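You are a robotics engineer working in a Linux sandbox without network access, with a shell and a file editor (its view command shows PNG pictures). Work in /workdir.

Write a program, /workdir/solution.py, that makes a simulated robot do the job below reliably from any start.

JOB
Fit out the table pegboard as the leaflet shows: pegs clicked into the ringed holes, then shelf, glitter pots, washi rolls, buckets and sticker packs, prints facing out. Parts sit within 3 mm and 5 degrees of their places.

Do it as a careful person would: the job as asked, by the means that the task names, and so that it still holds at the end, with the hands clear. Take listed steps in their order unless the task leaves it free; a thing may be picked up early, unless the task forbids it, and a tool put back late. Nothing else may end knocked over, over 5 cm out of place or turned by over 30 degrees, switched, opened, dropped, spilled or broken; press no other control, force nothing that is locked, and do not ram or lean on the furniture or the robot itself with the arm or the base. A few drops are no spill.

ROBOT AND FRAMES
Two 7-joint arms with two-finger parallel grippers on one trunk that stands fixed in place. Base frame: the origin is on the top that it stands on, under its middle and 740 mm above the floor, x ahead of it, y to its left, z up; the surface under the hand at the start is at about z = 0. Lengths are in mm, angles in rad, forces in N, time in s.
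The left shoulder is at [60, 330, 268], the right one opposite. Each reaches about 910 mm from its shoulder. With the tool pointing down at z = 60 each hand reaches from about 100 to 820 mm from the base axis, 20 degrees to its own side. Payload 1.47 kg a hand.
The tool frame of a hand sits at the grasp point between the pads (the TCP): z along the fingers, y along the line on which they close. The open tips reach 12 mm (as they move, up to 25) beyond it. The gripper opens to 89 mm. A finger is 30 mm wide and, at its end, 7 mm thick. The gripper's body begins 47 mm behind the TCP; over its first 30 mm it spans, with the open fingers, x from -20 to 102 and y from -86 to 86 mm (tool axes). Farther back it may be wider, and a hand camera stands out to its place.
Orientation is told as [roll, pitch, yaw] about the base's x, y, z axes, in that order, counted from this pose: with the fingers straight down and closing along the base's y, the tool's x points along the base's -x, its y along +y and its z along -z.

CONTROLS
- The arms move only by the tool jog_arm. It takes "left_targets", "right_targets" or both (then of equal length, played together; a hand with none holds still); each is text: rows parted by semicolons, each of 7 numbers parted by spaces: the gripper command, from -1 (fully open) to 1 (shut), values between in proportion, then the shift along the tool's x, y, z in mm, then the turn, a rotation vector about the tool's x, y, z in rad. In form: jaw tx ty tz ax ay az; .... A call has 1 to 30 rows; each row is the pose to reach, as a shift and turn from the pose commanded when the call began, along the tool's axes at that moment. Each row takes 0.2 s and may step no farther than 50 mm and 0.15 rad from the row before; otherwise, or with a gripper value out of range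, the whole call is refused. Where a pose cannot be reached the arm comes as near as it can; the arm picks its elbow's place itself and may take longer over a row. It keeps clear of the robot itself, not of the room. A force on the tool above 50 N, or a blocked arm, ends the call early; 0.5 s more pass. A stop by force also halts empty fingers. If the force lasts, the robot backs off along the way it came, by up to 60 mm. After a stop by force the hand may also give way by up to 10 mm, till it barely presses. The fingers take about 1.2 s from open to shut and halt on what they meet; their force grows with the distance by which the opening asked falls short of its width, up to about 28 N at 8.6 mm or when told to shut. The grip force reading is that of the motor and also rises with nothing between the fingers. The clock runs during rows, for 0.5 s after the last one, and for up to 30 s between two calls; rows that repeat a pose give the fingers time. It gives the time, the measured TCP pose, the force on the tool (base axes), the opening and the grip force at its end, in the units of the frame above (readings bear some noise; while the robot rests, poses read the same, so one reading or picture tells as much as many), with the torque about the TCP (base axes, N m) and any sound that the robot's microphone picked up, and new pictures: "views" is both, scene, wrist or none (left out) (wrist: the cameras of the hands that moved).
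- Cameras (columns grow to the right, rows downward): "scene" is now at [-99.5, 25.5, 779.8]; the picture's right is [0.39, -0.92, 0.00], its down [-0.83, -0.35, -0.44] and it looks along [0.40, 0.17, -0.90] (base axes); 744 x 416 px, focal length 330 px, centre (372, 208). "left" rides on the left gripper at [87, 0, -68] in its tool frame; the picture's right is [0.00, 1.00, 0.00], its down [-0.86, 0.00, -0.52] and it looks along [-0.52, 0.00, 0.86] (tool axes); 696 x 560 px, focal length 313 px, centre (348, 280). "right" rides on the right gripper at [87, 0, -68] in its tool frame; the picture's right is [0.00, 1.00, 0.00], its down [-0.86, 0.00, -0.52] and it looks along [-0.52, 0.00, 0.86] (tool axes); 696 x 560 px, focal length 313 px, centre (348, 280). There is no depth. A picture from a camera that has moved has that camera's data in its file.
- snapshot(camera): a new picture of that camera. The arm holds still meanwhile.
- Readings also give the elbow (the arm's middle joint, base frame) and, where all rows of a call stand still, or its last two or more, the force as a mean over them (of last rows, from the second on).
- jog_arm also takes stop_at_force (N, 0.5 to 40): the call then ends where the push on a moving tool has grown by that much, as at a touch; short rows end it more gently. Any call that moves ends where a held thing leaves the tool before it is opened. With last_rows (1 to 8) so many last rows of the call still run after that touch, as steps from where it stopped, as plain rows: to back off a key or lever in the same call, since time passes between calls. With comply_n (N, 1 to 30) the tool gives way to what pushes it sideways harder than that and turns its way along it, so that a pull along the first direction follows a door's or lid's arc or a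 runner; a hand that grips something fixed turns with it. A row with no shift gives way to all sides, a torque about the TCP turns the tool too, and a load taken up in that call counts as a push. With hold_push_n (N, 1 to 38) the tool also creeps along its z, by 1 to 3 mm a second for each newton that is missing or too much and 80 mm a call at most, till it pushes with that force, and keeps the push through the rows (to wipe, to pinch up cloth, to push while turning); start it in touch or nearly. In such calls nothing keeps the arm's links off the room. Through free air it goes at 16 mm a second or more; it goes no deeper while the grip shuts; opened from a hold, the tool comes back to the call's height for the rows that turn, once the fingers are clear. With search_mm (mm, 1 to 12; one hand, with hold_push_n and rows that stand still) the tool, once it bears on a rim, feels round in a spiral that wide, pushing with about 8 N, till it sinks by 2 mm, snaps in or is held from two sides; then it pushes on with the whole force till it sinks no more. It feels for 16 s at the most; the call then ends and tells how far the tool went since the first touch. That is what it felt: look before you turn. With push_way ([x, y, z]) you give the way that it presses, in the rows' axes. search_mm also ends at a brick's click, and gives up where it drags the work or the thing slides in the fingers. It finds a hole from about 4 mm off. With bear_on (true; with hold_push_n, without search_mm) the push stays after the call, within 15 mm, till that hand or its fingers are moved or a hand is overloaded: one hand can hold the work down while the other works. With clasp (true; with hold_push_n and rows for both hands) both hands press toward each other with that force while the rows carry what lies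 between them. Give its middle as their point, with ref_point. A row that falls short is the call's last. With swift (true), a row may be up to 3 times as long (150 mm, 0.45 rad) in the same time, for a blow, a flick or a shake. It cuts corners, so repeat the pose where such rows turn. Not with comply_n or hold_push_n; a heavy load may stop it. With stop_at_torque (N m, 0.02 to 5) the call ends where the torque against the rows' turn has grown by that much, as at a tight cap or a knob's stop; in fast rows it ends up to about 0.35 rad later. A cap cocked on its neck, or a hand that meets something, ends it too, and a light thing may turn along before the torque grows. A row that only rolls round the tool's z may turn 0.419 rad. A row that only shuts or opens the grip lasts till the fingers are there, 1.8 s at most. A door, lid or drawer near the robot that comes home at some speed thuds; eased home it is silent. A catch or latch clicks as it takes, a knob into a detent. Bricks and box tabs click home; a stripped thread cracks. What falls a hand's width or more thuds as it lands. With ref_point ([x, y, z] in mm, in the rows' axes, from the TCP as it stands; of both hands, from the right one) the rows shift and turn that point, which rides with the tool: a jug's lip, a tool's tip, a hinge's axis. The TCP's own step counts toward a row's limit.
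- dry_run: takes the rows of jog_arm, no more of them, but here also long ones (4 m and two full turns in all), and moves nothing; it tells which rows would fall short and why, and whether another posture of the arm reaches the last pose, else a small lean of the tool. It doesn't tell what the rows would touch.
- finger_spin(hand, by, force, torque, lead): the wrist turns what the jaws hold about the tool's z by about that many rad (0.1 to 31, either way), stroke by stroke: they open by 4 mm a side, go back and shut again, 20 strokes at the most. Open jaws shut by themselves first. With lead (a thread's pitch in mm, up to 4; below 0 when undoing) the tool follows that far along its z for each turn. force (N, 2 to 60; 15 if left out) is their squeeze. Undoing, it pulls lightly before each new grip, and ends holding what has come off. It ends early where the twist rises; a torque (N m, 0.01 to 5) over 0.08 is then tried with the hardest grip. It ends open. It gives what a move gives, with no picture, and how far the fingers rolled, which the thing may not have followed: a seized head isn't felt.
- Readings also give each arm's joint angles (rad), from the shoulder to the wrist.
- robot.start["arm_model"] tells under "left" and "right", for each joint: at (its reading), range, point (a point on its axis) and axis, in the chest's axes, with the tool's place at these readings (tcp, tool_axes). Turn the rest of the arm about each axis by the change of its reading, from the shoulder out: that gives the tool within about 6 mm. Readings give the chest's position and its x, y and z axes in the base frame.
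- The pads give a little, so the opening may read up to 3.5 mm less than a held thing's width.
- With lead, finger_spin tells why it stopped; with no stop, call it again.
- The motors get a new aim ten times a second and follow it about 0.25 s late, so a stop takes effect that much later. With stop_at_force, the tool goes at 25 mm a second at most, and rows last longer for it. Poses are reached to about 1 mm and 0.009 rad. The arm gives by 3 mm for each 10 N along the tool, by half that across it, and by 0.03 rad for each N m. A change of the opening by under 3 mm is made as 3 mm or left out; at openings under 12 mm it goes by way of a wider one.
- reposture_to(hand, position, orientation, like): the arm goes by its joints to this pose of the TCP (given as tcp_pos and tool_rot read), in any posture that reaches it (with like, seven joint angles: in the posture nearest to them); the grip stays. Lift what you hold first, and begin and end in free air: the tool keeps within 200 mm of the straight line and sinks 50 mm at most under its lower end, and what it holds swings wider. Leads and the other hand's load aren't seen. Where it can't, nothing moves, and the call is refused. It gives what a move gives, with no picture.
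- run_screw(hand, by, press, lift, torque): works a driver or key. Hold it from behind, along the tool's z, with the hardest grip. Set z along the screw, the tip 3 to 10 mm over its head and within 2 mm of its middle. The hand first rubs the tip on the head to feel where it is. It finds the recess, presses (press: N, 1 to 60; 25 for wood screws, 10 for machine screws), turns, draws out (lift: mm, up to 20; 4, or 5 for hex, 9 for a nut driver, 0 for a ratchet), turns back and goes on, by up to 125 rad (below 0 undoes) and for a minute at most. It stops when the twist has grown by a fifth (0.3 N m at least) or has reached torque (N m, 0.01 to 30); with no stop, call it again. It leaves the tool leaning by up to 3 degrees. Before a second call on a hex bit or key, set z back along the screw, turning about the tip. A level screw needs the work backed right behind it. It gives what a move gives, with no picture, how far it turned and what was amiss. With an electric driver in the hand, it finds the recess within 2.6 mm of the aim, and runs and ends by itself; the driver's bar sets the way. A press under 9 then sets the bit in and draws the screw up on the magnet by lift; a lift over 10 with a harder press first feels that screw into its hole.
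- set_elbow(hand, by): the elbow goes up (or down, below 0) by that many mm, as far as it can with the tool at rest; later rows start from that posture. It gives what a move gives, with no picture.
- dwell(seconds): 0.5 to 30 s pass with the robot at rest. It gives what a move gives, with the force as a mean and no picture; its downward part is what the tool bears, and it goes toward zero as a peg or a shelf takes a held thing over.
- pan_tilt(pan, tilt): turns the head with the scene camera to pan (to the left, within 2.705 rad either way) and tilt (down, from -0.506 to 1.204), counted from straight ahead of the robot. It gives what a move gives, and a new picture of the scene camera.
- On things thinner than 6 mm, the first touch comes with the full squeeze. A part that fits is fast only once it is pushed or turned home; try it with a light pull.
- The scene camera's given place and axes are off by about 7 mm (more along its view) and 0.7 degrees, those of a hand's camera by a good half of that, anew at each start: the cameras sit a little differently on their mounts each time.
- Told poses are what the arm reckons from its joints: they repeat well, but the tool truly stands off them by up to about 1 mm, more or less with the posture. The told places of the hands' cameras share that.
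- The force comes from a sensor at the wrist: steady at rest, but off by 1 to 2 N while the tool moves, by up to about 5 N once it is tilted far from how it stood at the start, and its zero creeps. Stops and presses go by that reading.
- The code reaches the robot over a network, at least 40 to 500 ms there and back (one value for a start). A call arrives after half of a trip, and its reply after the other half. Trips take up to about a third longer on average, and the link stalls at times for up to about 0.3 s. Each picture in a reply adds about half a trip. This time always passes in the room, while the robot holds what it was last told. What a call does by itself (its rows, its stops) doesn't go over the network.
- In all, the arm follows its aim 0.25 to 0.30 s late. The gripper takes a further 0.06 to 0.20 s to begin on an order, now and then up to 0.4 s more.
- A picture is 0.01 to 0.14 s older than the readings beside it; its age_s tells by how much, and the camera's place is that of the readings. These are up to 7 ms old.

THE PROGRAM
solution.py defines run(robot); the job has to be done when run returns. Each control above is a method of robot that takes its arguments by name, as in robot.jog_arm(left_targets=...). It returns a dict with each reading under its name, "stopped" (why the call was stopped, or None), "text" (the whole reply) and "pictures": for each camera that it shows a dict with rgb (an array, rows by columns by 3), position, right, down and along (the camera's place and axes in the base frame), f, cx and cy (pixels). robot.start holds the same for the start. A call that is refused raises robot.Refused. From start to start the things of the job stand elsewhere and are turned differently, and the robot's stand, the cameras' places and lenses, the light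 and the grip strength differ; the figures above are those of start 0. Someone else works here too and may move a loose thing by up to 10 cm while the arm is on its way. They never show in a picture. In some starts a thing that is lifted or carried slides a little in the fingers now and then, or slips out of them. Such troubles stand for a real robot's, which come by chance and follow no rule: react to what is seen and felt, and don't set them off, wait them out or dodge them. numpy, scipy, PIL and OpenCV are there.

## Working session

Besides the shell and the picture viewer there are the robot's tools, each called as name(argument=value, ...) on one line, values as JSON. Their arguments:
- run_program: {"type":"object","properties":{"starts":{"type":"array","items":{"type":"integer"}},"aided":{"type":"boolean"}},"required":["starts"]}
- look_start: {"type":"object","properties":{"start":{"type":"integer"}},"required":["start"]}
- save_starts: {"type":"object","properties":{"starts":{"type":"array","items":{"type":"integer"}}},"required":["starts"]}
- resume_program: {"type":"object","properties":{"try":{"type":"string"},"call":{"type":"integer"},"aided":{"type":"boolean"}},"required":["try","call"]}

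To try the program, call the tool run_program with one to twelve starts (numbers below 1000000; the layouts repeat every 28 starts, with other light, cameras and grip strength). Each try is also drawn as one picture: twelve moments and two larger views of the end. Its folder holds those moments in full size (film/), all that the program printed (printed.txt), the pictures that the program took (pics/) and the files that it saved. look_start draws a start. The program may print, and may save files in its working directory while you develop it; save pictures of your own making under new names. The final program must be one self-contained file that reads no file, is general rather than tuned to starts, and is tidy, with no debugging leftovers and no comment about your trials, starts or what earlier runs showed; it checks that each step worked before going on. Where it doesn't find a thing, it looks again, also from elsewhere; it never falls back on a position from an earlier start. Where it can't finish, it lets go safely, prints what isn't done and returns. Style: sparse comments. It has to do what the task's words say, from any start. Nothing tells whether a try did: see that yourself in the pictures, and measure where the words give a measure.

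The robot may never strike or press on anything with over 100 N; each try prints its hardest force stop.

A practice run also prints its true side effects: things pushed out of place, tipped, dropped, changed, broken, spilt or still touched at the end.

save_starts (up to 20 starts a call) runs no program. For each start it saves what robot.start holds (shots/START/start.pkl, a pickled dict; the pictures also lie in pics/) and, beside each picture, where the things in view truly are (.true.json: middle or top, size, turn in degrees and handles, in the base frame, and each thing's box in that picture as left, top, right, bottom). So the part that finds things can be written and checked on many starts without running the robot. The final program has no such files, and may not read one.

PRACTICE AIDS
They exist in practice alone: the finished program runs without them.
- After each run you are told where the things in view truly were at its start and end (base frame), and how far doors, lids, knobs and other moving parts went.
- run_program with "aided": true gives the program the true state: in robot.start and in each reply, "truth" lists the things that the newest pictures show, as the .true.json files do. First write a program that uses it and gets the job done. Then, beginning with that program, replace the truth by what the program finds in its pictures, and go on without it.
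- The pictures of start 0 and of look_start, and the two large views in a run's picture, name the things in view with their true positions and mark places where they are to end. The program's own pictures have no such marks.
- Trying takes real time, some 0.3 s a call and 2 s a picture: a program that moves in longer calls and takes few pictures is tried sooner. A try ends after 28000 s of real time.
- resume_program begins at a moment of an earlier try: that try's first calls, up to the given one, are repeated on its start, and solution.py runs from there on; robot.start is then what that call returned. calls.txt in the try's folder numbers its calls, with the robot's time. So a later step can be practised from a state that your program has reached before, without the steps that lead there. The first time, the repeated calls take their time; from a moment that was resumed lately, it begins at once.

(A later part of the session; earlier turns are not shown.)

run_program(starts=[56,60,63,68,69,75], aided=true)

```text
start 56: the program ran to its end; ended at 1833 s after 930 calls; force stops 0; side effects: none; picture: runs/024_start56/film.png
truly, at the start (base frame, mm): pot shelf middle [266.0, 529.0, 15.0], turned -96.0 degrees; gold glitter pot middle [403.0, 341.0, 28.0], turned -8.0 degrees; pink glitter pot middle [329.0, 371.0, 28.0], turned 72.0 degrees; blue glitter pot middle [390.0, 299.0, 28.0], turned -10.0 degrees; black dotted washi roll middle [64.0, -211.0, 8.0], turned 40.0 degrees; pink dotted washi roll middle [248.0, -98.0, 14.0], turned 157.0 degrees; teal dotted washi roll middle [140.0, -7.0, 8.0], turned 154.0 degrees; teal mini bucket middle [349.0, -174.0, 54.0], turned 39.0 degrees; red mini bucket middle [370.0, -44.0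, 54.0], turned 90.0 degrees; star sticker pack middle [445.0, -195.0, 53.0], turned -90.0 degrees; dot sticker pack middle [445.0, -85.0, 53.0], turned -90.0 degrees; beech peg middle [377.0, 497.0, 49.0], turned 82.0 degrees; beech peg middle [371.0, 452.0, 49.0], turned 82.0 degrees; beech peg middle [365.0, 408.0, 49.0], turned 82.0 degrees; beech peg middle [421.0, 491.0, 49.0], turned 82.0 degrees; beech peg middle [416.0, 446.0, 49.0], turned 82.0 degrees
truly, at the end (base frame, mm): pot shelf middle [543.0, 270.0, 248.0], turned -91.0 degrees; gold glitter pot middle [543.0, 329.0, 273.0], turned 93.0 degrees; pink glitter pot middle [542.0, 270.0, 273.0], turned -125.0 degrees; blue glitter pot middle [542.0, 210.0, 273.0], turned 94.0 degrees; black dotted washi roll middle [542.0, 340.0, 90.0], turned -91.0 degrees; pink dotted washi roll middle [543.0, 269.0, 90.0], turned 90.0 degrees; teal dotted washi roll middle [543.0, 200.0, 90.0], turned 90.0 degrees; teal mini bucket middle [530.0, 59.0, 130.0], turned 91.0 degrees; red mini bucket middle [532.0, -81.0, 130.0], turned 75.0 degrees; star sticker pack middle [545.0, 59.0, 274.0], turned -89.0 degrees; dot sticker pack middle [545.0, -80.0, 275.0], turned -90.0 degrees; beech peg middle [551.0, 200.0, 100.0], turned -93.0 degrees; beech peg middle [551.0, 270.0, 100.0], turned -89.0 degrees; beech peg middle [551.0, 340.0, 100.0], turned -90.0 degrees; beech peg middle [550.0, -80.0, 169.0], turned -95.0 degrees; beech peg middle [551.0, 60.0, 169.0], turned 97.0 degrees

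start 60: the program ran to its end; ended at 2132 s after 989 calls; force stops 0; side effects: none; picture: runs/024_start60/film.png
truly, at the start (base frame, mm): pot shelf middle [231.0, 47.0, 16.0], turned -123.0 degrees; gold glitter pot middle [451.0, 47.0, 28.0], turned 138.0 degrees; pink glitter pot middle [354.0, -34.0, 28.0], turned -58.0 degrees; blue glitter pot middle [400.0, 3.0, 28.0], turned 107.0 degrees; black dotted washi roll middle [286.0, -449.0, 14.0], turned -82.0 degrees; teal mini bucket middle [382.0, -466.0, 54.0], turned 40.0 degrees; red mini bucket middle [384.0, -365.0, 54.0], turned 70.0 degrees; star sticker pack middle [445.0, -495.0, 53.0], turned -90.0 degrees; dot sticker pack middle [445.0, -385.0, 53.0], turned -90.0 degrees; beech peg middle [318.0, 150.0, 49.0], turned 107.0 degrees; beech peg middle [331.0, 107.0, 49.0], turned 107.0 degrees; beech peg middle [345.0, 64.0, 49.0], turned 107.0 degrees; beech peg middle [361.0, 163.0, 49.0], turned 107.0 degrees; beech peg middle [374.0, 120.0, 49.0], turned 107.0 degrees; beech peg middle [388.0, 77.0, 49.0], turned 107.0 degrees; beech peg middle [404.0, 177.0, 49.0], turned 107.0 degrees
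truly, at the end (base frame, mm): pot shelf middle [543.0, -28.0, 248.0], turned 91.0 degrees; gold glitter pot middle [543.0, 31.0, 273.0], turned 81.0 degrees; pink glitter pot middle [542.0, -29.0, 273.0], turned -121.0 degrees; blue glitter pot middle [542.0, -89.0, 273.0], turned -13.0 degrees; black dotted washi roll middle [543.0, 40.0, 90.0], turned -91.0 degrees; pink dotted washi roll middle [542.0, -31.0, 91.0], turned 92.0 degrees; teal dotted washi roll middle [543.0, -100.0, 91.0], turned -90.0 degrees; teal mini bucket middle [530.0, -239.0, 130.0], turned -92.0 degrees; red mini bucket middle [532.0, -380.0, 131.0], turned 88.0 degrees; star sticker pack middle [546.0, -239.0, 274.0], turned -90.0 degrees; dot sticker pack middle [546.0, -380.0, 275.0], turned -90.0 degrees; beech peg middle [551.0, -100.0, 100.0], turned -89.0 degrees; beech peg middle [551.0, -30.0, 100.0], turned -88.0 degrees; beech peg middle [551.0, 40.0, 100.0], turned -34.0 degrees; beech peg middle [551.0, 40.0, 239.0], turned 91.0 degrees; beech peg middle [551.0, -380.0, 170.0], turned -89.0 degrees
   !! the left arm did not get through (stopped in row 6 (left hand): the held thing left the tool; the commanded pose is now the measured one) [57.05  0.16] call 288

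start 63: the program ran to its end; ended at 1912 s after 822 calls; force stops 0; side effects: none; picture: runs/024_start63/film.png
truly, at the start (base frame, mm): pot shelf middle [197.0, 257.0, 15.0], turned 76.0 degrees; gold glitter pot middle [395.0, 58.0, 28.0], turned 94.0 degrees; pink glitter pot middle [281.0, 24.0, 28.0], turned -26.0 degrees; blue glitter pot middle [248.0, 85.0, 28.0], turned 14.0 degrees; black dotted washi roll middle [212.0, -397.0, 14.0], turned 157.0 degrees; pink dotted washi roll middle [187.0, -290.0, 14.0], turned 146.0 degrees; teal mini bucket middle [326.0, -407.0, 54.0], turned 123.0 degrees; red mini bucket middle [288.0, -308.0, 54.0], turned 71.0 degrees; star sticker pack middle [395.0, -445.0, 53.0], turned -90.0 degrees; dot sticker pack middle [395.0, -335.0, 53.0], turned -90.0 degrees; beech peg middle [290.0, 216.0, 49.0], turned 94.0 degrees; beech peg middle [293.0, 171.0, 49.0], turned 94.0 degrees; beech peg middle [296.0, 126.0, 49.0], turned 94.0 degrees; beech peg middle [335.0, 219.0, 49.0], turned 94.0 degrees; beech peg middle [338.0, 174.0, 49.0], turned 94.0 degrees; beech peg middle [341.0, 129.0, 49.0], turned 94.0 degrees
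truly, at the end (base frame, mm): pot shelf middle [494.0, 20.0, 248.0], turned -89.0 degrees; gold glitter pot middle [492.0, 80.0, 273.0], turned 56.0 degrees; pink glitter pot middle [493.0, 21.0, 273.0], turned -86.0 degrees; blue glitter pot middle [494.0, -39.0, 273.0], turned -79.0 degrees; black dotted washi roll middle [492.0, 91.0, 91.0], turned -90.0 degrees; pink dotted washi roll middle [493.0, 20.0, 91.0], turned -80.0 degrees; teal dotted washi roll middle [491.0, -49.0, 91.0], turned 91.0 degrees; teal mini bucket middle [481.0, -190.0, 131.0], turned 89.0 degrees; red mini bucket middle [481.0, -329.0, 131.0], turned 89.0 degrees; star sticker pack middle [496.0, -191.0, 274.0], turned -91.0 degrees; dot sticker pack middle [496.0, -330.0, 274.0], turned -91.0 degrees; beech peg middle [501.0, -50.0, 100.0], turned 91.0 degrees; beech peg middle [501.0, 20.0, 100.0], turned 91.0 degrees; beech peg middle [501.0, 90.0, 100.0], turned 91.0 degrees; beech peg middle [501.0, 90.0, 239.0], turned 96.0 degrees; beech peg middle [501.0, -330.0, 170.0], turned -90.0 degrees

start 68: the program ran to its end; ended at 5050 s after 1536 calls; force stops 1, the hardest at 51 N; side effects: none; picture: runs/024_start68/film.png
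truly, at the start (base frame, mm): pot shelf middle [216.0, 356.0, 16.0], turned 82.0 degrees; gold glitter pot middle [414.0, 342.0, 28.0], turned -97.0 degrees; pink glitter pot middle [299.0, 469.0, 28.0], turned 159.0 degrees; blue glitter pot middle [497.0, 260.0, 22.0], turned 25.0 degrees; black dotted washi roll middle [80.0, -157.0, 8.0], turned -118.0 degrees; pink dotted washi roll middle [260.0, -106.0, 14.0], turned 121.0 degrees; teal dotted washi roll middle [110.0, -49.0, 8.0], turned -118.0 degrees; teal mini bucket middle [347.0, -158.0, 54.0], turned 150.0 degrees; red mini bucket middle [357.0, -59.0, 54.0], turned 151.0 degrees; star sticker pack middle [445.0, -195.0, 53.0], turned -90.0 degrees; dot sticker pack middle [445.0, -85.0, 53.0], turned -90.0 degrees; beech peg middle [350.0, 496.0, 49.0], turned 79.0 degrees; beech peg middle [341.0, 452.0, 49.0], turned 79.0 degrees; beech peg middle [332.0, 408.0, 49.0], turned 79.0 degrees; beech peg middle [394.0, 487.0, 49.0], turned 79.0 degrees; beech peg middle [385.0, 443.0, 49.0], turned 79.0 degrees
truly, at the end (base frame, mm): pot shelf middle [542.0, 271.0, 248.0], turned 90.0 degrees; gold glitter pot middle [543.0, 331.0, 273.0], turned 8.0 degrees; pink glitter pot middle [542.0, 271.0, 273.0], turned 10.0 degrees; blue glitter pot middle [537.0, 214.0, 271.0], turned 64.0 degrees; black dotted washi roll middle [543.0, 342.0, 91.0], turned -88.0 degrees; pink dotted washi roll middle [542.0, 269.0, 91.0], turned -90.0 degrees; teal dotted washi roll middle [543.0, 199.0, 91.0], turned 90.0 degrees; teal mini bucket middle [532.0, 61.0, 131.0], turned 89.0 degrees; red mini bucket middle [532.0, -80.0, 129.0], turned -90.0 degrees; star sticker pack middle [546.0, 59.0, 274.0],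 turned -90.0 degrees; dot sticker pack middle [546.0, -81.0, 275.0], turned -91.0 degrees; beech peg middle [551.0, 199.0, 100.0], turned -89.0 degrees; beech peg middle [550.0, 270.0, 100.0], turned -89.0 degrees; beech peg middle [551.0, 340.0, 100.0], turned 90.0 degrees; beech peg middle [550.0, -80.0, 169.0], turned 90.0 degrees; beech peg middle [551.0, 60.0, 169.0], turned 91.0 degrees
   !! the left arm did not get through (stopped in row 2 (left hand): the arm was blocked; the commanded pose is now the measured one) [27.59  0.04] call 397
   !! the left arm did not get through (stopped in row 1 (left hand): the arm was blocked; the commanded pose is now the measured one) [293.47   0.81] call 399
Not done: blue pot (the hands can't get at it).

start 69: the program ran to its end; ended at 2081 s after 952 calls; force stops 0; side effects: pb peg8 on the floor; picture: runs/024_start69/film.png
truly, at the start (base frame, mm): pot shelf middle [169.0, 464.0, 15.0], turned -27.0 degrees; gold glitter pot middle [458.0, 424.0, 28.0], turned 90.0 degrees; pink glitter pot middle [306.0, 426.0, 28.0], turned -41.0 degrees; blue glitter pot middle [386.0, 412.0, 28.0], turned 112.0 degrees; black dotted washi roll middle [182.0, 26.0, 8.0], turned -82.0 degrees; pink dotted washi roll middle [110.0, -19.0, 8.0], turned -54.0 degrees; teal dotted washi roll middle [257.0, -40.0, 14.0], turned 90.0 degrees; teal mini bucket middle [322.0, -97.0, 54.0], turned 93.0 degrees; red mini bucket middle [313.0, 58.0, 54.0], turned 136.0 degrees; star sticker pack middle [445.0, -95.0, 53.0], turned -90.0 degrees; dot sticker pack middle [439.0, 15.0, 54.0], turned -90.0 degrees; beech peg middle [364.0, 590.0, 49.0], turned 90.0 degrees; beech peg middle [364.0, 545.0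, 49.0], turned 90.0 degrees; beech peg middle [363.0, 500.0, 49.0], turned 90.0 degrees; beech peg middle [409.0, 590.0, 49.0], turned 90.0 degrees; beech peg middle [409.0, 545.0, 49.0], turned 90.0 degrees
truly, at the end (base frame, mm): pot shelf middle [164.0, 458.0, 15.0], turned -32.0 degrees; gold glitter pot middle [449.0, 412.0, 28.0], turned 90.0 degrees; pink glitter pot middle [297.0, 413.0, 28.0], turned -41.0 degrees; blue glitter pot middle [377.0, 399.0, 28.0], turned 112.0 degrees; black dotted washi roll middle [543.0, 440.0, 91.0], turned -91.0 degrees; pink dotted washi roll middle [543.0, 371.0, 91.0], turned 89.0 degrees; teal dotted washi roll middle [542.0, 300.0, 90.0], turned -91.0 degrees; teal mini bucket middle [530.0, 159.0, 131.0], turned 88.0 degrees; red mini bucket middle [532.0, 20.0, 130.0], turned 88.0 degrees; star sticker pack middle [545.0, 159.0, 274.0], turned -90.0 degrees; dot sticker pack middle [546.0, 19.0, 274.0], turned -90.0 degrees; beech peg middle [551.0, 300.0, 100.0], turned -93.0 degrees; beech peg middle [551.0, 370.0, 100.0], turned -90.0 degrees; beech peg middle [551.0, 440.0, 100.0], turned -149.0 degrees; beech peg middle [551.0, 440.0, 240.0], turned 90.0 degrees; beech peg middle [550.0, 20.0, 169.0], turned -91.0 degrees
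   !! the left arm did not get through (stopped in row 17 (left hand): the held thing left the tool; the commanded pose is now the measured one) [1.48 0.  ] call 193
Not done: peg 7 (the fingers missed it).
Not done: shelf (what it rests on is not in place).
Not done: gold pot (what it rests on is not in place).
Not done: pink pot (what it rests on is not in place).
Not done: blue pot (what it rests on is not in place).

start 75: the program ran to its end; ended at 2338 s after 1074 calls; force stops 0; side effects: none; picture: runs/024_start75/film.png
truly, at the start (base frame, mm): pot shelf middle [143.0, 607.0, 15.0], turned 56.0 degrees; gold glitter pot middle [401.0, 583.0, 28.0], turned 43.0 degrees; pink glitter pot middle [288.0, 576.0, 28.0], turned -17.0 degrees; blue glitter pot middle [346.0, 557.0, 28.0], turned 94.0 degrees; black dotted washi roll middle [62.0, 140.0, 8.0], turned 99.0 degrees; pink dotted washi roll middle [209.0, 166.0, 14.0], turned -99.0 degrees; teal dotted washi roll middle [92.0, 210.0, 8.0], turned 86.0 degrees; teal mini bucket middle [329.0, 39.0, 54.0], turned 165.0 degrees; red mini bucket middle [279.0, 219.0, 54.0], turned -72.0 degrees; star sticker pack middle [401.0, 75.0, 53.0], turned -90.0 degrees; dot sticker pack middle [401.0, 185.0, 53.0], turned -90.0 degrees; beech peg middle [301.0, 720.0, 49.0], turned 94.0 degrees; beech peg middle [304.0, 675.0, 49.0], turned 94.0 degrees; beech peg middle [307.0, 630.0, 49.0], turned 94.0 degrees; beech peg middle [346.0, 723.0, 49.0], turned 94.0 degrees; beech peg middle [349.0, 678.0, 49.0], turned 94.0 degrees
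truly, at the end (base frame, mm): pot shelf middle [491.0, 520.0, 248.0], turned -90.0 degrees; gold glitter pot middle [492.0, 580.0, 273.0], turned 91.0 degrees; pink glitter pot middle [491.0, 521.0, 273.0], turned 26.0 degrees; blue glitter pot middle [492.0, 459.0, 273.0], turned 140.0 degrees; black dotted washi roll middle [493.0, 590.0, 90.0], turned 86.0 degrees; pink dotted washi roll middle [494.0, 519.0, 90.0], turned 91.0 degrees; teal dotted washi roll middle [492.0, 451.0, 91.0], turned 94.0 degrees; teal mini bucket middle [479.0, 310.0, 130.0], turned 89.0 degrees; red mini bucket middle [482.0, 169.0, 131.0], turned -95.0 degrees; star sticker pack middle [496.0, 310.0, 274.0], turned -90.0 degrees; dot sticker pack middle [497.0, 170.0, 274.0], turned -90.0 degrees; beech peg middle [500.0, 450.0, 100.0], turned -90.0 degrees; beech peg middle [500.0, 520.0, 100.0], turned 92.0 degrees; beech peg middle [500.0, 590.0, 99.0], turned 90.0 degrees; beech peg middle [500.0, 590.0, 239.0], turned -85.0 degrees; beech peg middle [501.0, 170.0, 170.0], turned 33.0 degrees
```

```bash
cd /workdir; cat > tmp/lg.sh <<'E'
#!/bin/bash
# lg.sh run start 'from-regex' lines
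grep '>>>' runs/$1_start$2/log.txt | cut -c5- | sed -n "/$3/,\$p" | head -${4:-20} | sed -E 's/\[ +/[/g; s/ +/ /g; s/\. /  /g; s/ +/ /g; s/ \]/]/g' | cut -c1-${5:-170}
E
chmod +x tmp/lg.sh; tmp/lg.sh 024 56 'pick shelf' 100 | grep -v -E 'confirm|place t'; for s in 56 60 63 68 69 75; do grep -h -E '>>> (END|survey)' runs/024_start$s/log.txt; done
```

```text
pick shelf t634 #267 left cost 1.5 g6
 hand_over t666 #284 cost 5.3
 measure v39l,40r L0.58 slide [-0.4 0.3 1.6 -0.3 -0.1 -0.1] arm [0 0 0.] w 53.9 est-true [0.5 0.5 -0.5] yaw -60 tilt 90
 measure v41r,42l L0.77 slide [-0.3 -0 -1.3 0.3 0.3 0.1] arm [-0.3 -0.4 0.4] w 14.7 est-true [-1 -0.2 -0.2] yaw -90 tilt 0
 check shelf v43r,44l True L0.77 done True off [0.4 0.1 -0.7 0.1 0.5 -0.1] est-true [-1 -0.2 0.1] yaw -90 tilt 0
pick gold pot t739 #319 left cost 2.5 g0
 measure v47l,48r L0.57 slide [0.1 -0.1 -2.2 0.1 1.7 -0.1] arm [-0 0.4 0.5] w 30.1 est-true [0.5 -0.5 1] yaw 93 tilt 1
 peck 1 [0.1 -0.8 0.4] [1.2 0.7 1.5]
 check gold pot v49l,50r True L0.60 done True off [-0.9 -0.3 -0.8 0.7 -0.9 -0] est-true [-0.2 -0.6 0] yaw 94 tilt 1
pick pink pot t815 #356 left cost 2.8 g3
 measure v53l,54r L0.73 slide [-0.3 -0.1 0.4 -0.1 -0.6 -0] arm [0 0 0.] w 29.0 est-true [0 0.3 0.1] yaw -125 tilt 1
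 peck 1 [0.2 0.2 0.1] [0.8 0.4 1.2]
 check pink pot v55l,56r True L0.77 done True off [0.1 -0 -0 0.2 -1.1 -0] est-true [0.3 0.1 0.4] yaw -124 tilt 1
pick blue pot t889 #396 left cost 2.5 g0
 measure v59l,60r L0.74 slide [0.1 0.2 -1.4 -0.1 -0.1 0.1] arm [0.1 0.4 0.6] w 30.1 est-true [1.5 -0.1 -0.3] yaw 95 tilt 1
 peck 1 [-0.2 0.2 0.4] [0.9 0.4 0.9]
 check blue pot v61l,62r True L0.73 done False off [-2.5 -0.1 0 -0.9 -0.2 0] est-true [-1 -0.9 0] yaw 95 tilt 1
mend blue pot t956 #432 left cost 1.2 g0
 check blue pot v63l,64r True L0.74 done False off [-1.8 0.3 -0.5 0.3 -2 0] est-true [-0.3 -0.5 -0.5] yaw 95 tilt 1
 measure v65l,66r L0.70 slide [2.1 -0.1 1.3 -0 -1.5 0] arm [0.4 0.5 0.4] w 30.1 est-true [-1 -0.4 -2.3] yaw 94 tilt 1
 peck 1 [0.3 -0.3 -0.5] [0.9 0.4 0.1]
 check blue pot v67l,68r True L0.73 done True off [-1.5 0.2 0.5 0 0.1 -0] est-true [-1.9 0.4 0] yaw 94 tilt 1
pick black roll t1020 #468 right cost 9.6 g4
 !trouble reposture_to was refused: it found no way there; nothing moved call
 measure v71r,72l L0.76 slide [-0.7 -0.6 -1.9 -0 -2.3 -0] arm [0 0 0.] w 43.0 est-true [-1.1 -0.9 0.3] yaw -89 tilt 90
 check black roll v73r,74l True L0.79 done False off [2 0.9 -0.6 -0 -0 -1.2] est-true [0.1 -0.4 -0.5] yaw -91 tilt 90
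mend black roll t1098 #507 right cost 2.1 g4
 check black roll v75r,76l True L0.81 done False off [2.3 0.4 -0.5 0 0.3 -0.9] est-true [0.4 -0.9 -0.4] yaw -91 tilt 90
 measure v77r,78l L0.74 slide [-0.7 -0.5 -1.2 -0.1 -1.9 -0] arm [0 0 0.] w 42.7 est-true [-0.5 -1.3 -0.3] yaw -91 tilt 90
 check black roll v79r,80l True L0.80 done True off [0.8 -0.6 -0.9 0 -0.7 0.2] est-true [1 -0.8 0.3] yaw -91 tilt 91
pick pink roll t1153 #539 right cost 4.6 g3
 measure v83r,84l L0.71 slide [0.8 0.3 -0.8 0.1 0.8 -0.1] arm [0 0 0.] w 43.0 est-true [-0.5 0.5 -0.6] yaw 90 tilt 90
 check pink roll v85r,86l True L0.69 done True off [0.9 -0.6 -1.7 -0 0.1 0.2] est-true [0.1 0.3 -0.6] yaw 90 tilt 90
pick teal roll t1217 #573 right cost 3.7 g3
 measure v89r,90l L0.68 slide [-0.2 0.6 -0.9 0.1 -0.1 -0.1] arm [-0.6 -0.8 -0.6] w 44.1 est-true [-0.3 -0.3 0.2] yaw 91 tilt 90
 check teal roll v91r,92l True L0.74 done True off [0.1 -0 -0.9 -0 -0.9 -0.1] est-true [-0.5 -0.2 0.2] yaw 90 tilt 91
pick teal bucket t1288 #613 left cost 4.1 g9
 measure v95l,96r L0.52 slide [2.5 0.2 -0.2 -0.2 -1.3 -0] arm [0.8 0.4 0.6] w 49.3 est-true [-0.8 -0.1 1.9] yaw 90 tilt 1
 check teal bucket v97l,98r True L0.66 done False off [-2.1 -2.1 -0.5 -1 -1.4 2.5] est-true [-1.5 -1.2 0.4] yaw 91 tilt 1
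mend teal bucket t1373 #666 left cost 0.9 g9
 check teal bucket v99l,100r True L0.66 done True off [-0.3 -1 -1.6 -0.7 -2.1 0.7] est-true [0.2 -0.1 -0.6] yaw 91 tilt 1
pick red bucket t1392 #675 left cost 2.1 g3
 measure v103l,104r L0.52 slide [-2 0.5 -1.3 0.3 -1.1 0.1] arm [0 0 0.] w 50.4 est-true [-2 -0.4 -0.8] yaw 85 tilt 1
 check red bucket v105l,106r True L0.51 done False off [11.9 -2.7 0.8 -1.3 0 3.2] est-true [-2.7 -2.8 1.9] yaw 76 tilt 1
mend red bucket t1446 #708 left cost 2.0 g2
 check red bucket v107l,108r True L0.57 done False off [13.9 -0.8 -0.4 0 -1.6 -0.1] est-true [-0.7 -1 0.6] yaw 76 tilt 1
 measure v109l,110r L0.39 slide [1.8 -0 0.5 0 -1.5 0] arm [0 0 0.] w 49.3 est-true [-2.3 -0 -0.5] yaw 75 tilt 2
 check red bucket v111l,112r True L0.61 done False off [4.7 -0.8 0 -1.9 1.8 -2.1] est-true [-1 0.1 1] yaw 73 tilt 2
mend red bucket t1499 #739 left cost 0.5 g2
 check red bucket v113l,114r True L0.65 done False off [5.4 -0.2 -0.1 -2.3 1.3 -6.7] est-true [-0.3 0.7 0.9] yaw 73 tilt 2
 measure v115l,116r L0.45 slide [0.7 0.4 1.6 -0.1 -3.1 0.1] arm [0 0 0.] w 48.6 est-true [-1.5 0.3 -0.6] yaw 68 tilt 4
 check red bucket v117l,118r True L0.61 done False off [4.7 -0.8 -0.2 -1.7 0.6 -2.5] est-true [-0 0.1 0.8] yaw 73 tilt 2
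mend red bucket t1545 #769 left cost 0.5 g2
 check red bucket v119l,120r True L0.64 done False off [4.7 -0.6 -0.2 -2.3 0.1 -5.7] est-true [-0.1 0.3 0.7] yaw 73 tilt 2
 measure v121l,122r L0.44 slide [1 -0.3 1.1 -0.1 -2.5 0.2] arm [0 0 0.] w 48.6 est-true [-2.7 -0.1 -0.7] yaw 68 tilt 4
 check red bucket v123l,124r True L0.60 done False off [3.9 -0.6 0.4 -3 0.8 -1.7] est-true [-0.8 -0.7 0.3] yaw 73 tilt 3
mend red bucket t1592 #799 left cost 0.5 g2
 check red bucket v125l,126r True L0.63 done False off [3.9 -0.4 -0.3 -3.7 0.9 -4.3] est-true [-0.8 -0.5 -0.3] yaw 73 tilt 3
 measure v127l,128r L0.46 slide [-0.2 0 2.5 -0.1 -2 0.1] arm [0 0 0.] w 49.3 est-true [1.3 -0.1 -0.4] yaw 71 tilt 4
 check red bucket v129l,130r True L0.61 done True off [1.1 -0.4 -0.6 -1.8 1.2 -2.3] est-true [-0.7 0.5 0.3] yaw 75 tilt 2
pick star pack t1638 #829 right cost 2.9 g4
 measure v133r,134l L0.88 slide [-1.9 0.6 -0.6 0.2 -1 0.8] arm [-0.9 -0.3 -0.5] w 3.8 est-true [-0 -0.1 -0.1] yaw -90 tilt 13
 check star pack v135r,136l True L0.85 done True off [-1 -1 -0.2 -1.3 -0.8 -1.2] est-true [-1.1 -0.1 0.2] yaw -89 tilt 1
pick dot pack t1712 #866 right cost 2.5 g4
 measure v139r,140l L0.76 slide [0.5 0.6 1.5 -0.2 0.8 0.5] arm [-0.6 0.3 -0.8] w 3.8 est-true [0.2 -0.6 -0.5] yaw -90 tilt 12
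 check dot pack v141r,142l True L0.80 done True off [-1.5 0.4 0.6 -0.5 0 0.9] est-true [-1.6 0.3 0.2] yaw -90 tilt 1
inspect t1772 #902
 check shelf v143l,144l True L0.61 done True off [-0.5 0.2 -1 0.1 -0.4 -0.6] est-true [-0.7 0.1 0.4] yaw -91 tilt 1
 check gold pot v143l,144l True L0.61 done True off [0.1 -0.5 -0.3 0.7 -1.9 0] est-true [-0.1 0.5 -0.3] yaw 93 tilt 1
 check pink pot v143l,144l True L0.63 done True off [0.3 -0.1 -0.2 0.2 -2 0] est-true [0.5 -0.1 -0.3] yaw -125 tilt 1
 check blue pot v143l,144l True L0.63 done True off [-0.6 0.3 -0.1 0.5 -0.5 0] est-true [-1.1 0.3 -0.2] yaw 94 tilt 1
 check black roll v143l,144l True L0.79 done True off [0.6 -0.5 -0.9 -0 0.2 0.4] est-true [0.9 -0.6 0.2] yaw -91 tilt 91
 check pink roll v143l,144l True L0.74 done True off [0.5 -1.4 -0.8 -0 0.5 0.1] est-true [-0.3 -0.6 0.4] yaw 90 tilt 90
 check teal roll v143l,144l True L0.78 done True off [0.3 0 -0.7 -0 0.1 0.3] est-true [-0.6 -0.1 0.5] yaw 90 tilt 91
 check teal bucket v145l,146l True L0.75 done True off [-1.8 -0.5 -0.3 -1.3 0.6 0.4] est-true [-1.5 0.4 0.7] yaw 91 tilt 1
 check red bucket v145l,146l True L0.65 done True off [0.5 -0.7 -0.5 -1.8 1.8 -2.8] est-true [-1.3 0.2 0.5] yaw 75 tilt 2
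 check star pack v145l,146l True L0.91 done True off [0.2 -1.2 -0.2 -1.4 -0.6 1.5] est-true [0.2 -0.3 0.3] yaw -89 tilt 1
 check dot pack v145l,146l True L0.88 done True off [-1.7 0.1 0.8 -0.7 0.4 0.8] est-true [-1.8 -0 0.3] yaw -90 tilt 1
>>> survey 103.0 [575.25 129.62  99.87] []
>>> END 1832.5 cpu 161 board [574.6 129.8 100. ] []
>>> survey 126.7 [ 575.3  -169.03  100.03] []
>>> END 2131.6 cpu 172 board [ 575.3 -169.1  100. ] []
>>> survey 137.2 [ 524.73 -120.59  100.05] []
>>> END 1911.4 cpu 138 board [ 525.8 -120.5   99.7] []
>>> survey 119.1 [576.8  129.02  99.89] []
>>> END 5050.3 cpu 2025 board [576.4 129.  100. ] ['blue pot']
>>> survey 115.7 [573.96 231.01 100.06] []
>>> END 2081.1 cpu 457 board [574.5 231.4 100.2] ['peg 7', 'shelf', 'gold pot', 'pink pot', 'blue pot']
>>> survey 97.1 [527.15 379.51 100.08] []
>>> END 2337.6 cpu 173 board [526.  379.1 100.4] []
```

```bash
cd /workdir && echo "== 63"; tmp/lg.sh 024 63 'pick pink roll' 12; tmp/lg.sh 024 63 'inspect' 12 | grep roll; echo "== 69";  tmp/lg.sh 024 69 'pick peg 7' 40 150 | grep -v -E 'find .* False'; echo "== 60"; tmp/lg.sh 024 60 'pick peg 9' 24 150
```

```text
== 63
pick pink roll t1178 #499 right cost 11.7 g4
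 confirm v71r,72r True L0.93 moved [1.1 -1.1 0] est-true [1.4 0.1 -0.2] yaw 146 tilt 0
 place t1237 #528 cost 2.7
 measure v73r,74l L0.71 slide [1.7 -0.5 0.7 -0 -1.2 -0] arm [0 0 0.] w 42.8 est-true [1.5 0.4 -0.3] yaw 89 tilt 90
 check pink roll v75r,76l True L0.74 done True off [0.8 -0.5 -0.5 0 -0.9 0.3] est-true [0.9 -0.9 -0.6] yaw -80 tilt 90
pick teal roll t1289 #551 right cost 7.0 g1
 confirm v77r,78r True L0.92 moved [2.9 -2.6 -0] est-true [2.2 -2 -0.5] yaw -69 tilt 0
 place t1348 #574 cost 1.8
 measure v79r,80l L0.60 slide [-1.4 0.2 1.2 -0.1 -0.2 0] arm [0.6 0.4 0.7] w 43.5 est-true [0.4 -1 -0.1] yaw 91 tilt 90
 check teal roll v81r,82l True L0.71 done True off [-1.1 0.2 -0.6 -0 -0.6 -0.3] est-true [1 -1.1 -0.6] yaw 91 tilt 90
pick teal bucket t1419 #605 right cost 8.9 g33
 confirm v83r,84r True L0.68 moved [1.1 -1.3 -0] est-true [1.4 -0.9 -0.1] yaw 123 tilt 0
 check black roll v113l,114l True L0.72 done True off [0.4 1.1 -0.5 -0 0.4 1] est-true [1.7 -0.4 -0.6] yaw -90 tilt 90
 check pink roll v113l,114l True L0.77 done True off [0.8 -0.6 -0.6 0 0.3 -0.4] est-true [1.2 -1.1 -0.7] yaw -80 tilt 90
 check teal roll v113l,114l True L0.76 done True off [-0.7 0.4 -0.7 0 1.6 -0.6] est-true [1.6 -1.1 -0.8] yaw 91 tilt 90
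== 69
pick peg 7 t421 #181 left cost 4.1 g2
 confirm v25l True L0.76 moved [0.4 -0.1 0] -
 place t441 #192 cost 2.7
 !trouble the left arm did not get through (stopped in row 17 (left hand): the held thing left the tool; the commanded pose is now the measured one) e
 !trouble the left arm did not get through (stopped in row 17 (left hand): the held thing left the tool; the commanded pose is now the measured one) f
 DROP peg 7 #194 at [553 608 374.] hung False
 SEEK peg 7 #194 fallen True near [553.14 607.75 374.42]
 find peg 7 v26l,27l True L0.66 [463.1 563.8 32.5 -81 79.3 62.1] was None -
 SEEK peg 7 #201 fallen True near [463.1 563.84 32.54]
 find peg 7 v28l,29l True L0.60 [411.5 599.4 25.5 4.9 90.1 4.3] was None -
 !trouble the hands can't get at it advance
pick peg 7 t474 #208 left cost 5.7 g5
 confirm v30l,31l True L0.56 moved [2 0.7 -0.3] -
 !trouble the fingers missed it fail
pick peg 7 t499 #223 left cost 7.7 g5
 confirm v32l,33l True L0.58 moved [0.2 -3.8 -0] -
 !trouble the fingers missed it fail
pick peg 7 t521 #238 left cost 9.7 g5
 confirm v34l,35l True L0.56 moved [-0.6 -4.4 0.8] -
 !trouble the way to it is not clear clear_for
pick peg 8 t533 #248 left cost 1.9 g0
 confirm v36l True L0.73 moved [-0.2 -8.5 0] -
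 place t549 #257 cost 1.5
 slid v37l False L0.68 arm [0.1 0 0.5] -
 seat 1 [0.1 -1.2 -0.8] [-1.9 0.3 0.3]
pick peg 9 t568 #265 left cost 2.3 g2
 confirm v38l True L0.82 moved [-1.2 0.3 0.2] -
 place t588 #275 cost 0.9
 slid v39l False L0.74 arm [0.3 -0.3 0.6] -
 seat 1 [-1.1 -0.8 -0.2] [-1.4 0.4 0.2]
pick peg 7 t610 #284 left cost 7.6 g5
 confirm v40l,41l True L0.50 moved [4.2 -1.2 -1.6] -
 !trouble the fingers missed it fail
pick peg 7 t641 #302 left cost 9.3 g5
 confirm v42l,43l True L0.51 moved [0.7 -5.6 0.3] -
 !trouble the way to it is not clear clear_for
 SEEK peg 7 #311 fallen True near [417.92 585.07 24.76]
== 60
pick peg 9 t596 #252 left cost 3.0 g2
 confirm v39l True L0.77 moved [0.4 -1.3 -0] est-true [0.5 -1.4 -0.2] yaw 107 tilt 0
 place t621 #262 cost 1.9
 slid v40l False L0.57 arm [-0.2 0.1 -0.2] est-true [-0.7 0.3 0.9] yaw -90 tilt 90
 seat 1 [-0.8 -1.6 0.7] [-2 1.7 1.9]
pick shelf t647 #273 left cost 1.2 g6
 confirm v41l,42l True L0.84 moved [-0.4 -0.5 -0.3] est-true [-0.2 0.4 -0.4] yaw -123 tilt 2
 hand_over t673 #287 cost 4.6
 !trouble the left arm did not get through (stopped in row 6 (left hand): the held thing left the tool; the commanded pose is now the measured one) ex
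 !trouble the left arm did not get through (stopped in row 6 (left hand): the held thing left the tool; the commanded pose is now the measured one) fa
 DROP shelf #289 at [278 -6 193.] hung False
 SEEK shelf #289 fallen True near [277.53 -5.64 193.25]
 find shelf v43l,44l True L0.75 [282.2 31.2 22 1.6 -3.3 65.8] was None est-true [-0.8 1.2 -5] yaw -115 tilt 6
pick shelf t694 #295 left cost 0.8 g2
 confirm v45l,46l True L0.78 moved [0.6 -0.9 5.1] est-true [-0.2 0.4 0.1] yaw -115 tilt 6
 hand_over t724 #309 cost 3.9
 measure v47l,48r L0.82 slide [-0.8 0.2 0.7 -0 -0.2 -0.4] arm [0 0 0.] w 54.0 est-true [0.6 0.3 0.3] yaw -150 tilt 0
 place t750 #321 cost 2.3
 measure v49r,50l L0.80 slide [2.1 -0.2 0.8 -0.2 -0.1 0.2] arm [-0.2 0.8 -0.4] w 14.8 est-true [0.2 1 -0.5] yaw 90 tilt 1
 check shelf v51r,52l True L0.80 done True off [-0.6 0 -0.5 0.2 0.1 0.3] est-true [-0.5 0.8 0.1] yaw 90 tilt 0
pick gold pot t813 #358 left cost 2.6 g0
 confirm v53l,54l True L0.63 moved [0.2 -0.5 0] est-true [-0.4 0 -0.2] yaw 138 tilt 0
 place t846 #373 cost 1.4
 measure v55l,56r L0.70 slide [-0.8 0.1 -1.5 -0.1 -2.7 0] arm [0.1 -0.4 0.2] w 29.9 est-true [0.1 1 0.4] yaw 82 tilt 0
```

```bash
cd /workdir && ls && wc -l parts/*.py dev/*.py && cat build.sh
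```

```text
__pycache__
build.sh
dev
log.txt
parts
pics
runs
shots
solution.py
start0
tmp
    99 parts/10_geom.py
   168 parts/20_arm.py
   302 parts/30_rig.py
   128 parts/40_shapes.py
   142 parts/45_kinds.py
   240 parts/50_sight.py
   168 parts/60_eyes.py
   216 parts/70_stock.py
   164 parts/80_plan.py
   385 parts/90_job.py
    47 dev/common.py
    37 dev/e1.py
    42 dev/e2.py
    27 dev/e3.py
    23 dev/e4.py
    18 dev/e5.py
    32 dev/e6.py
    21 dev/e7.py
    82 dev/j.py
  2341 total
#!/bin/bash
# build.sh [dev file]: parts -> solution.py (and tmp/lib.py, the plain parts for offline tools)
cd /workdir; cat parts/*.py > solution.py; cp solution.py tmp/lib.py
if [ -n "$1" ]; then cat dev/common.py "$@" >> solution.py; fi
python3 -m py_compile solution.py
```

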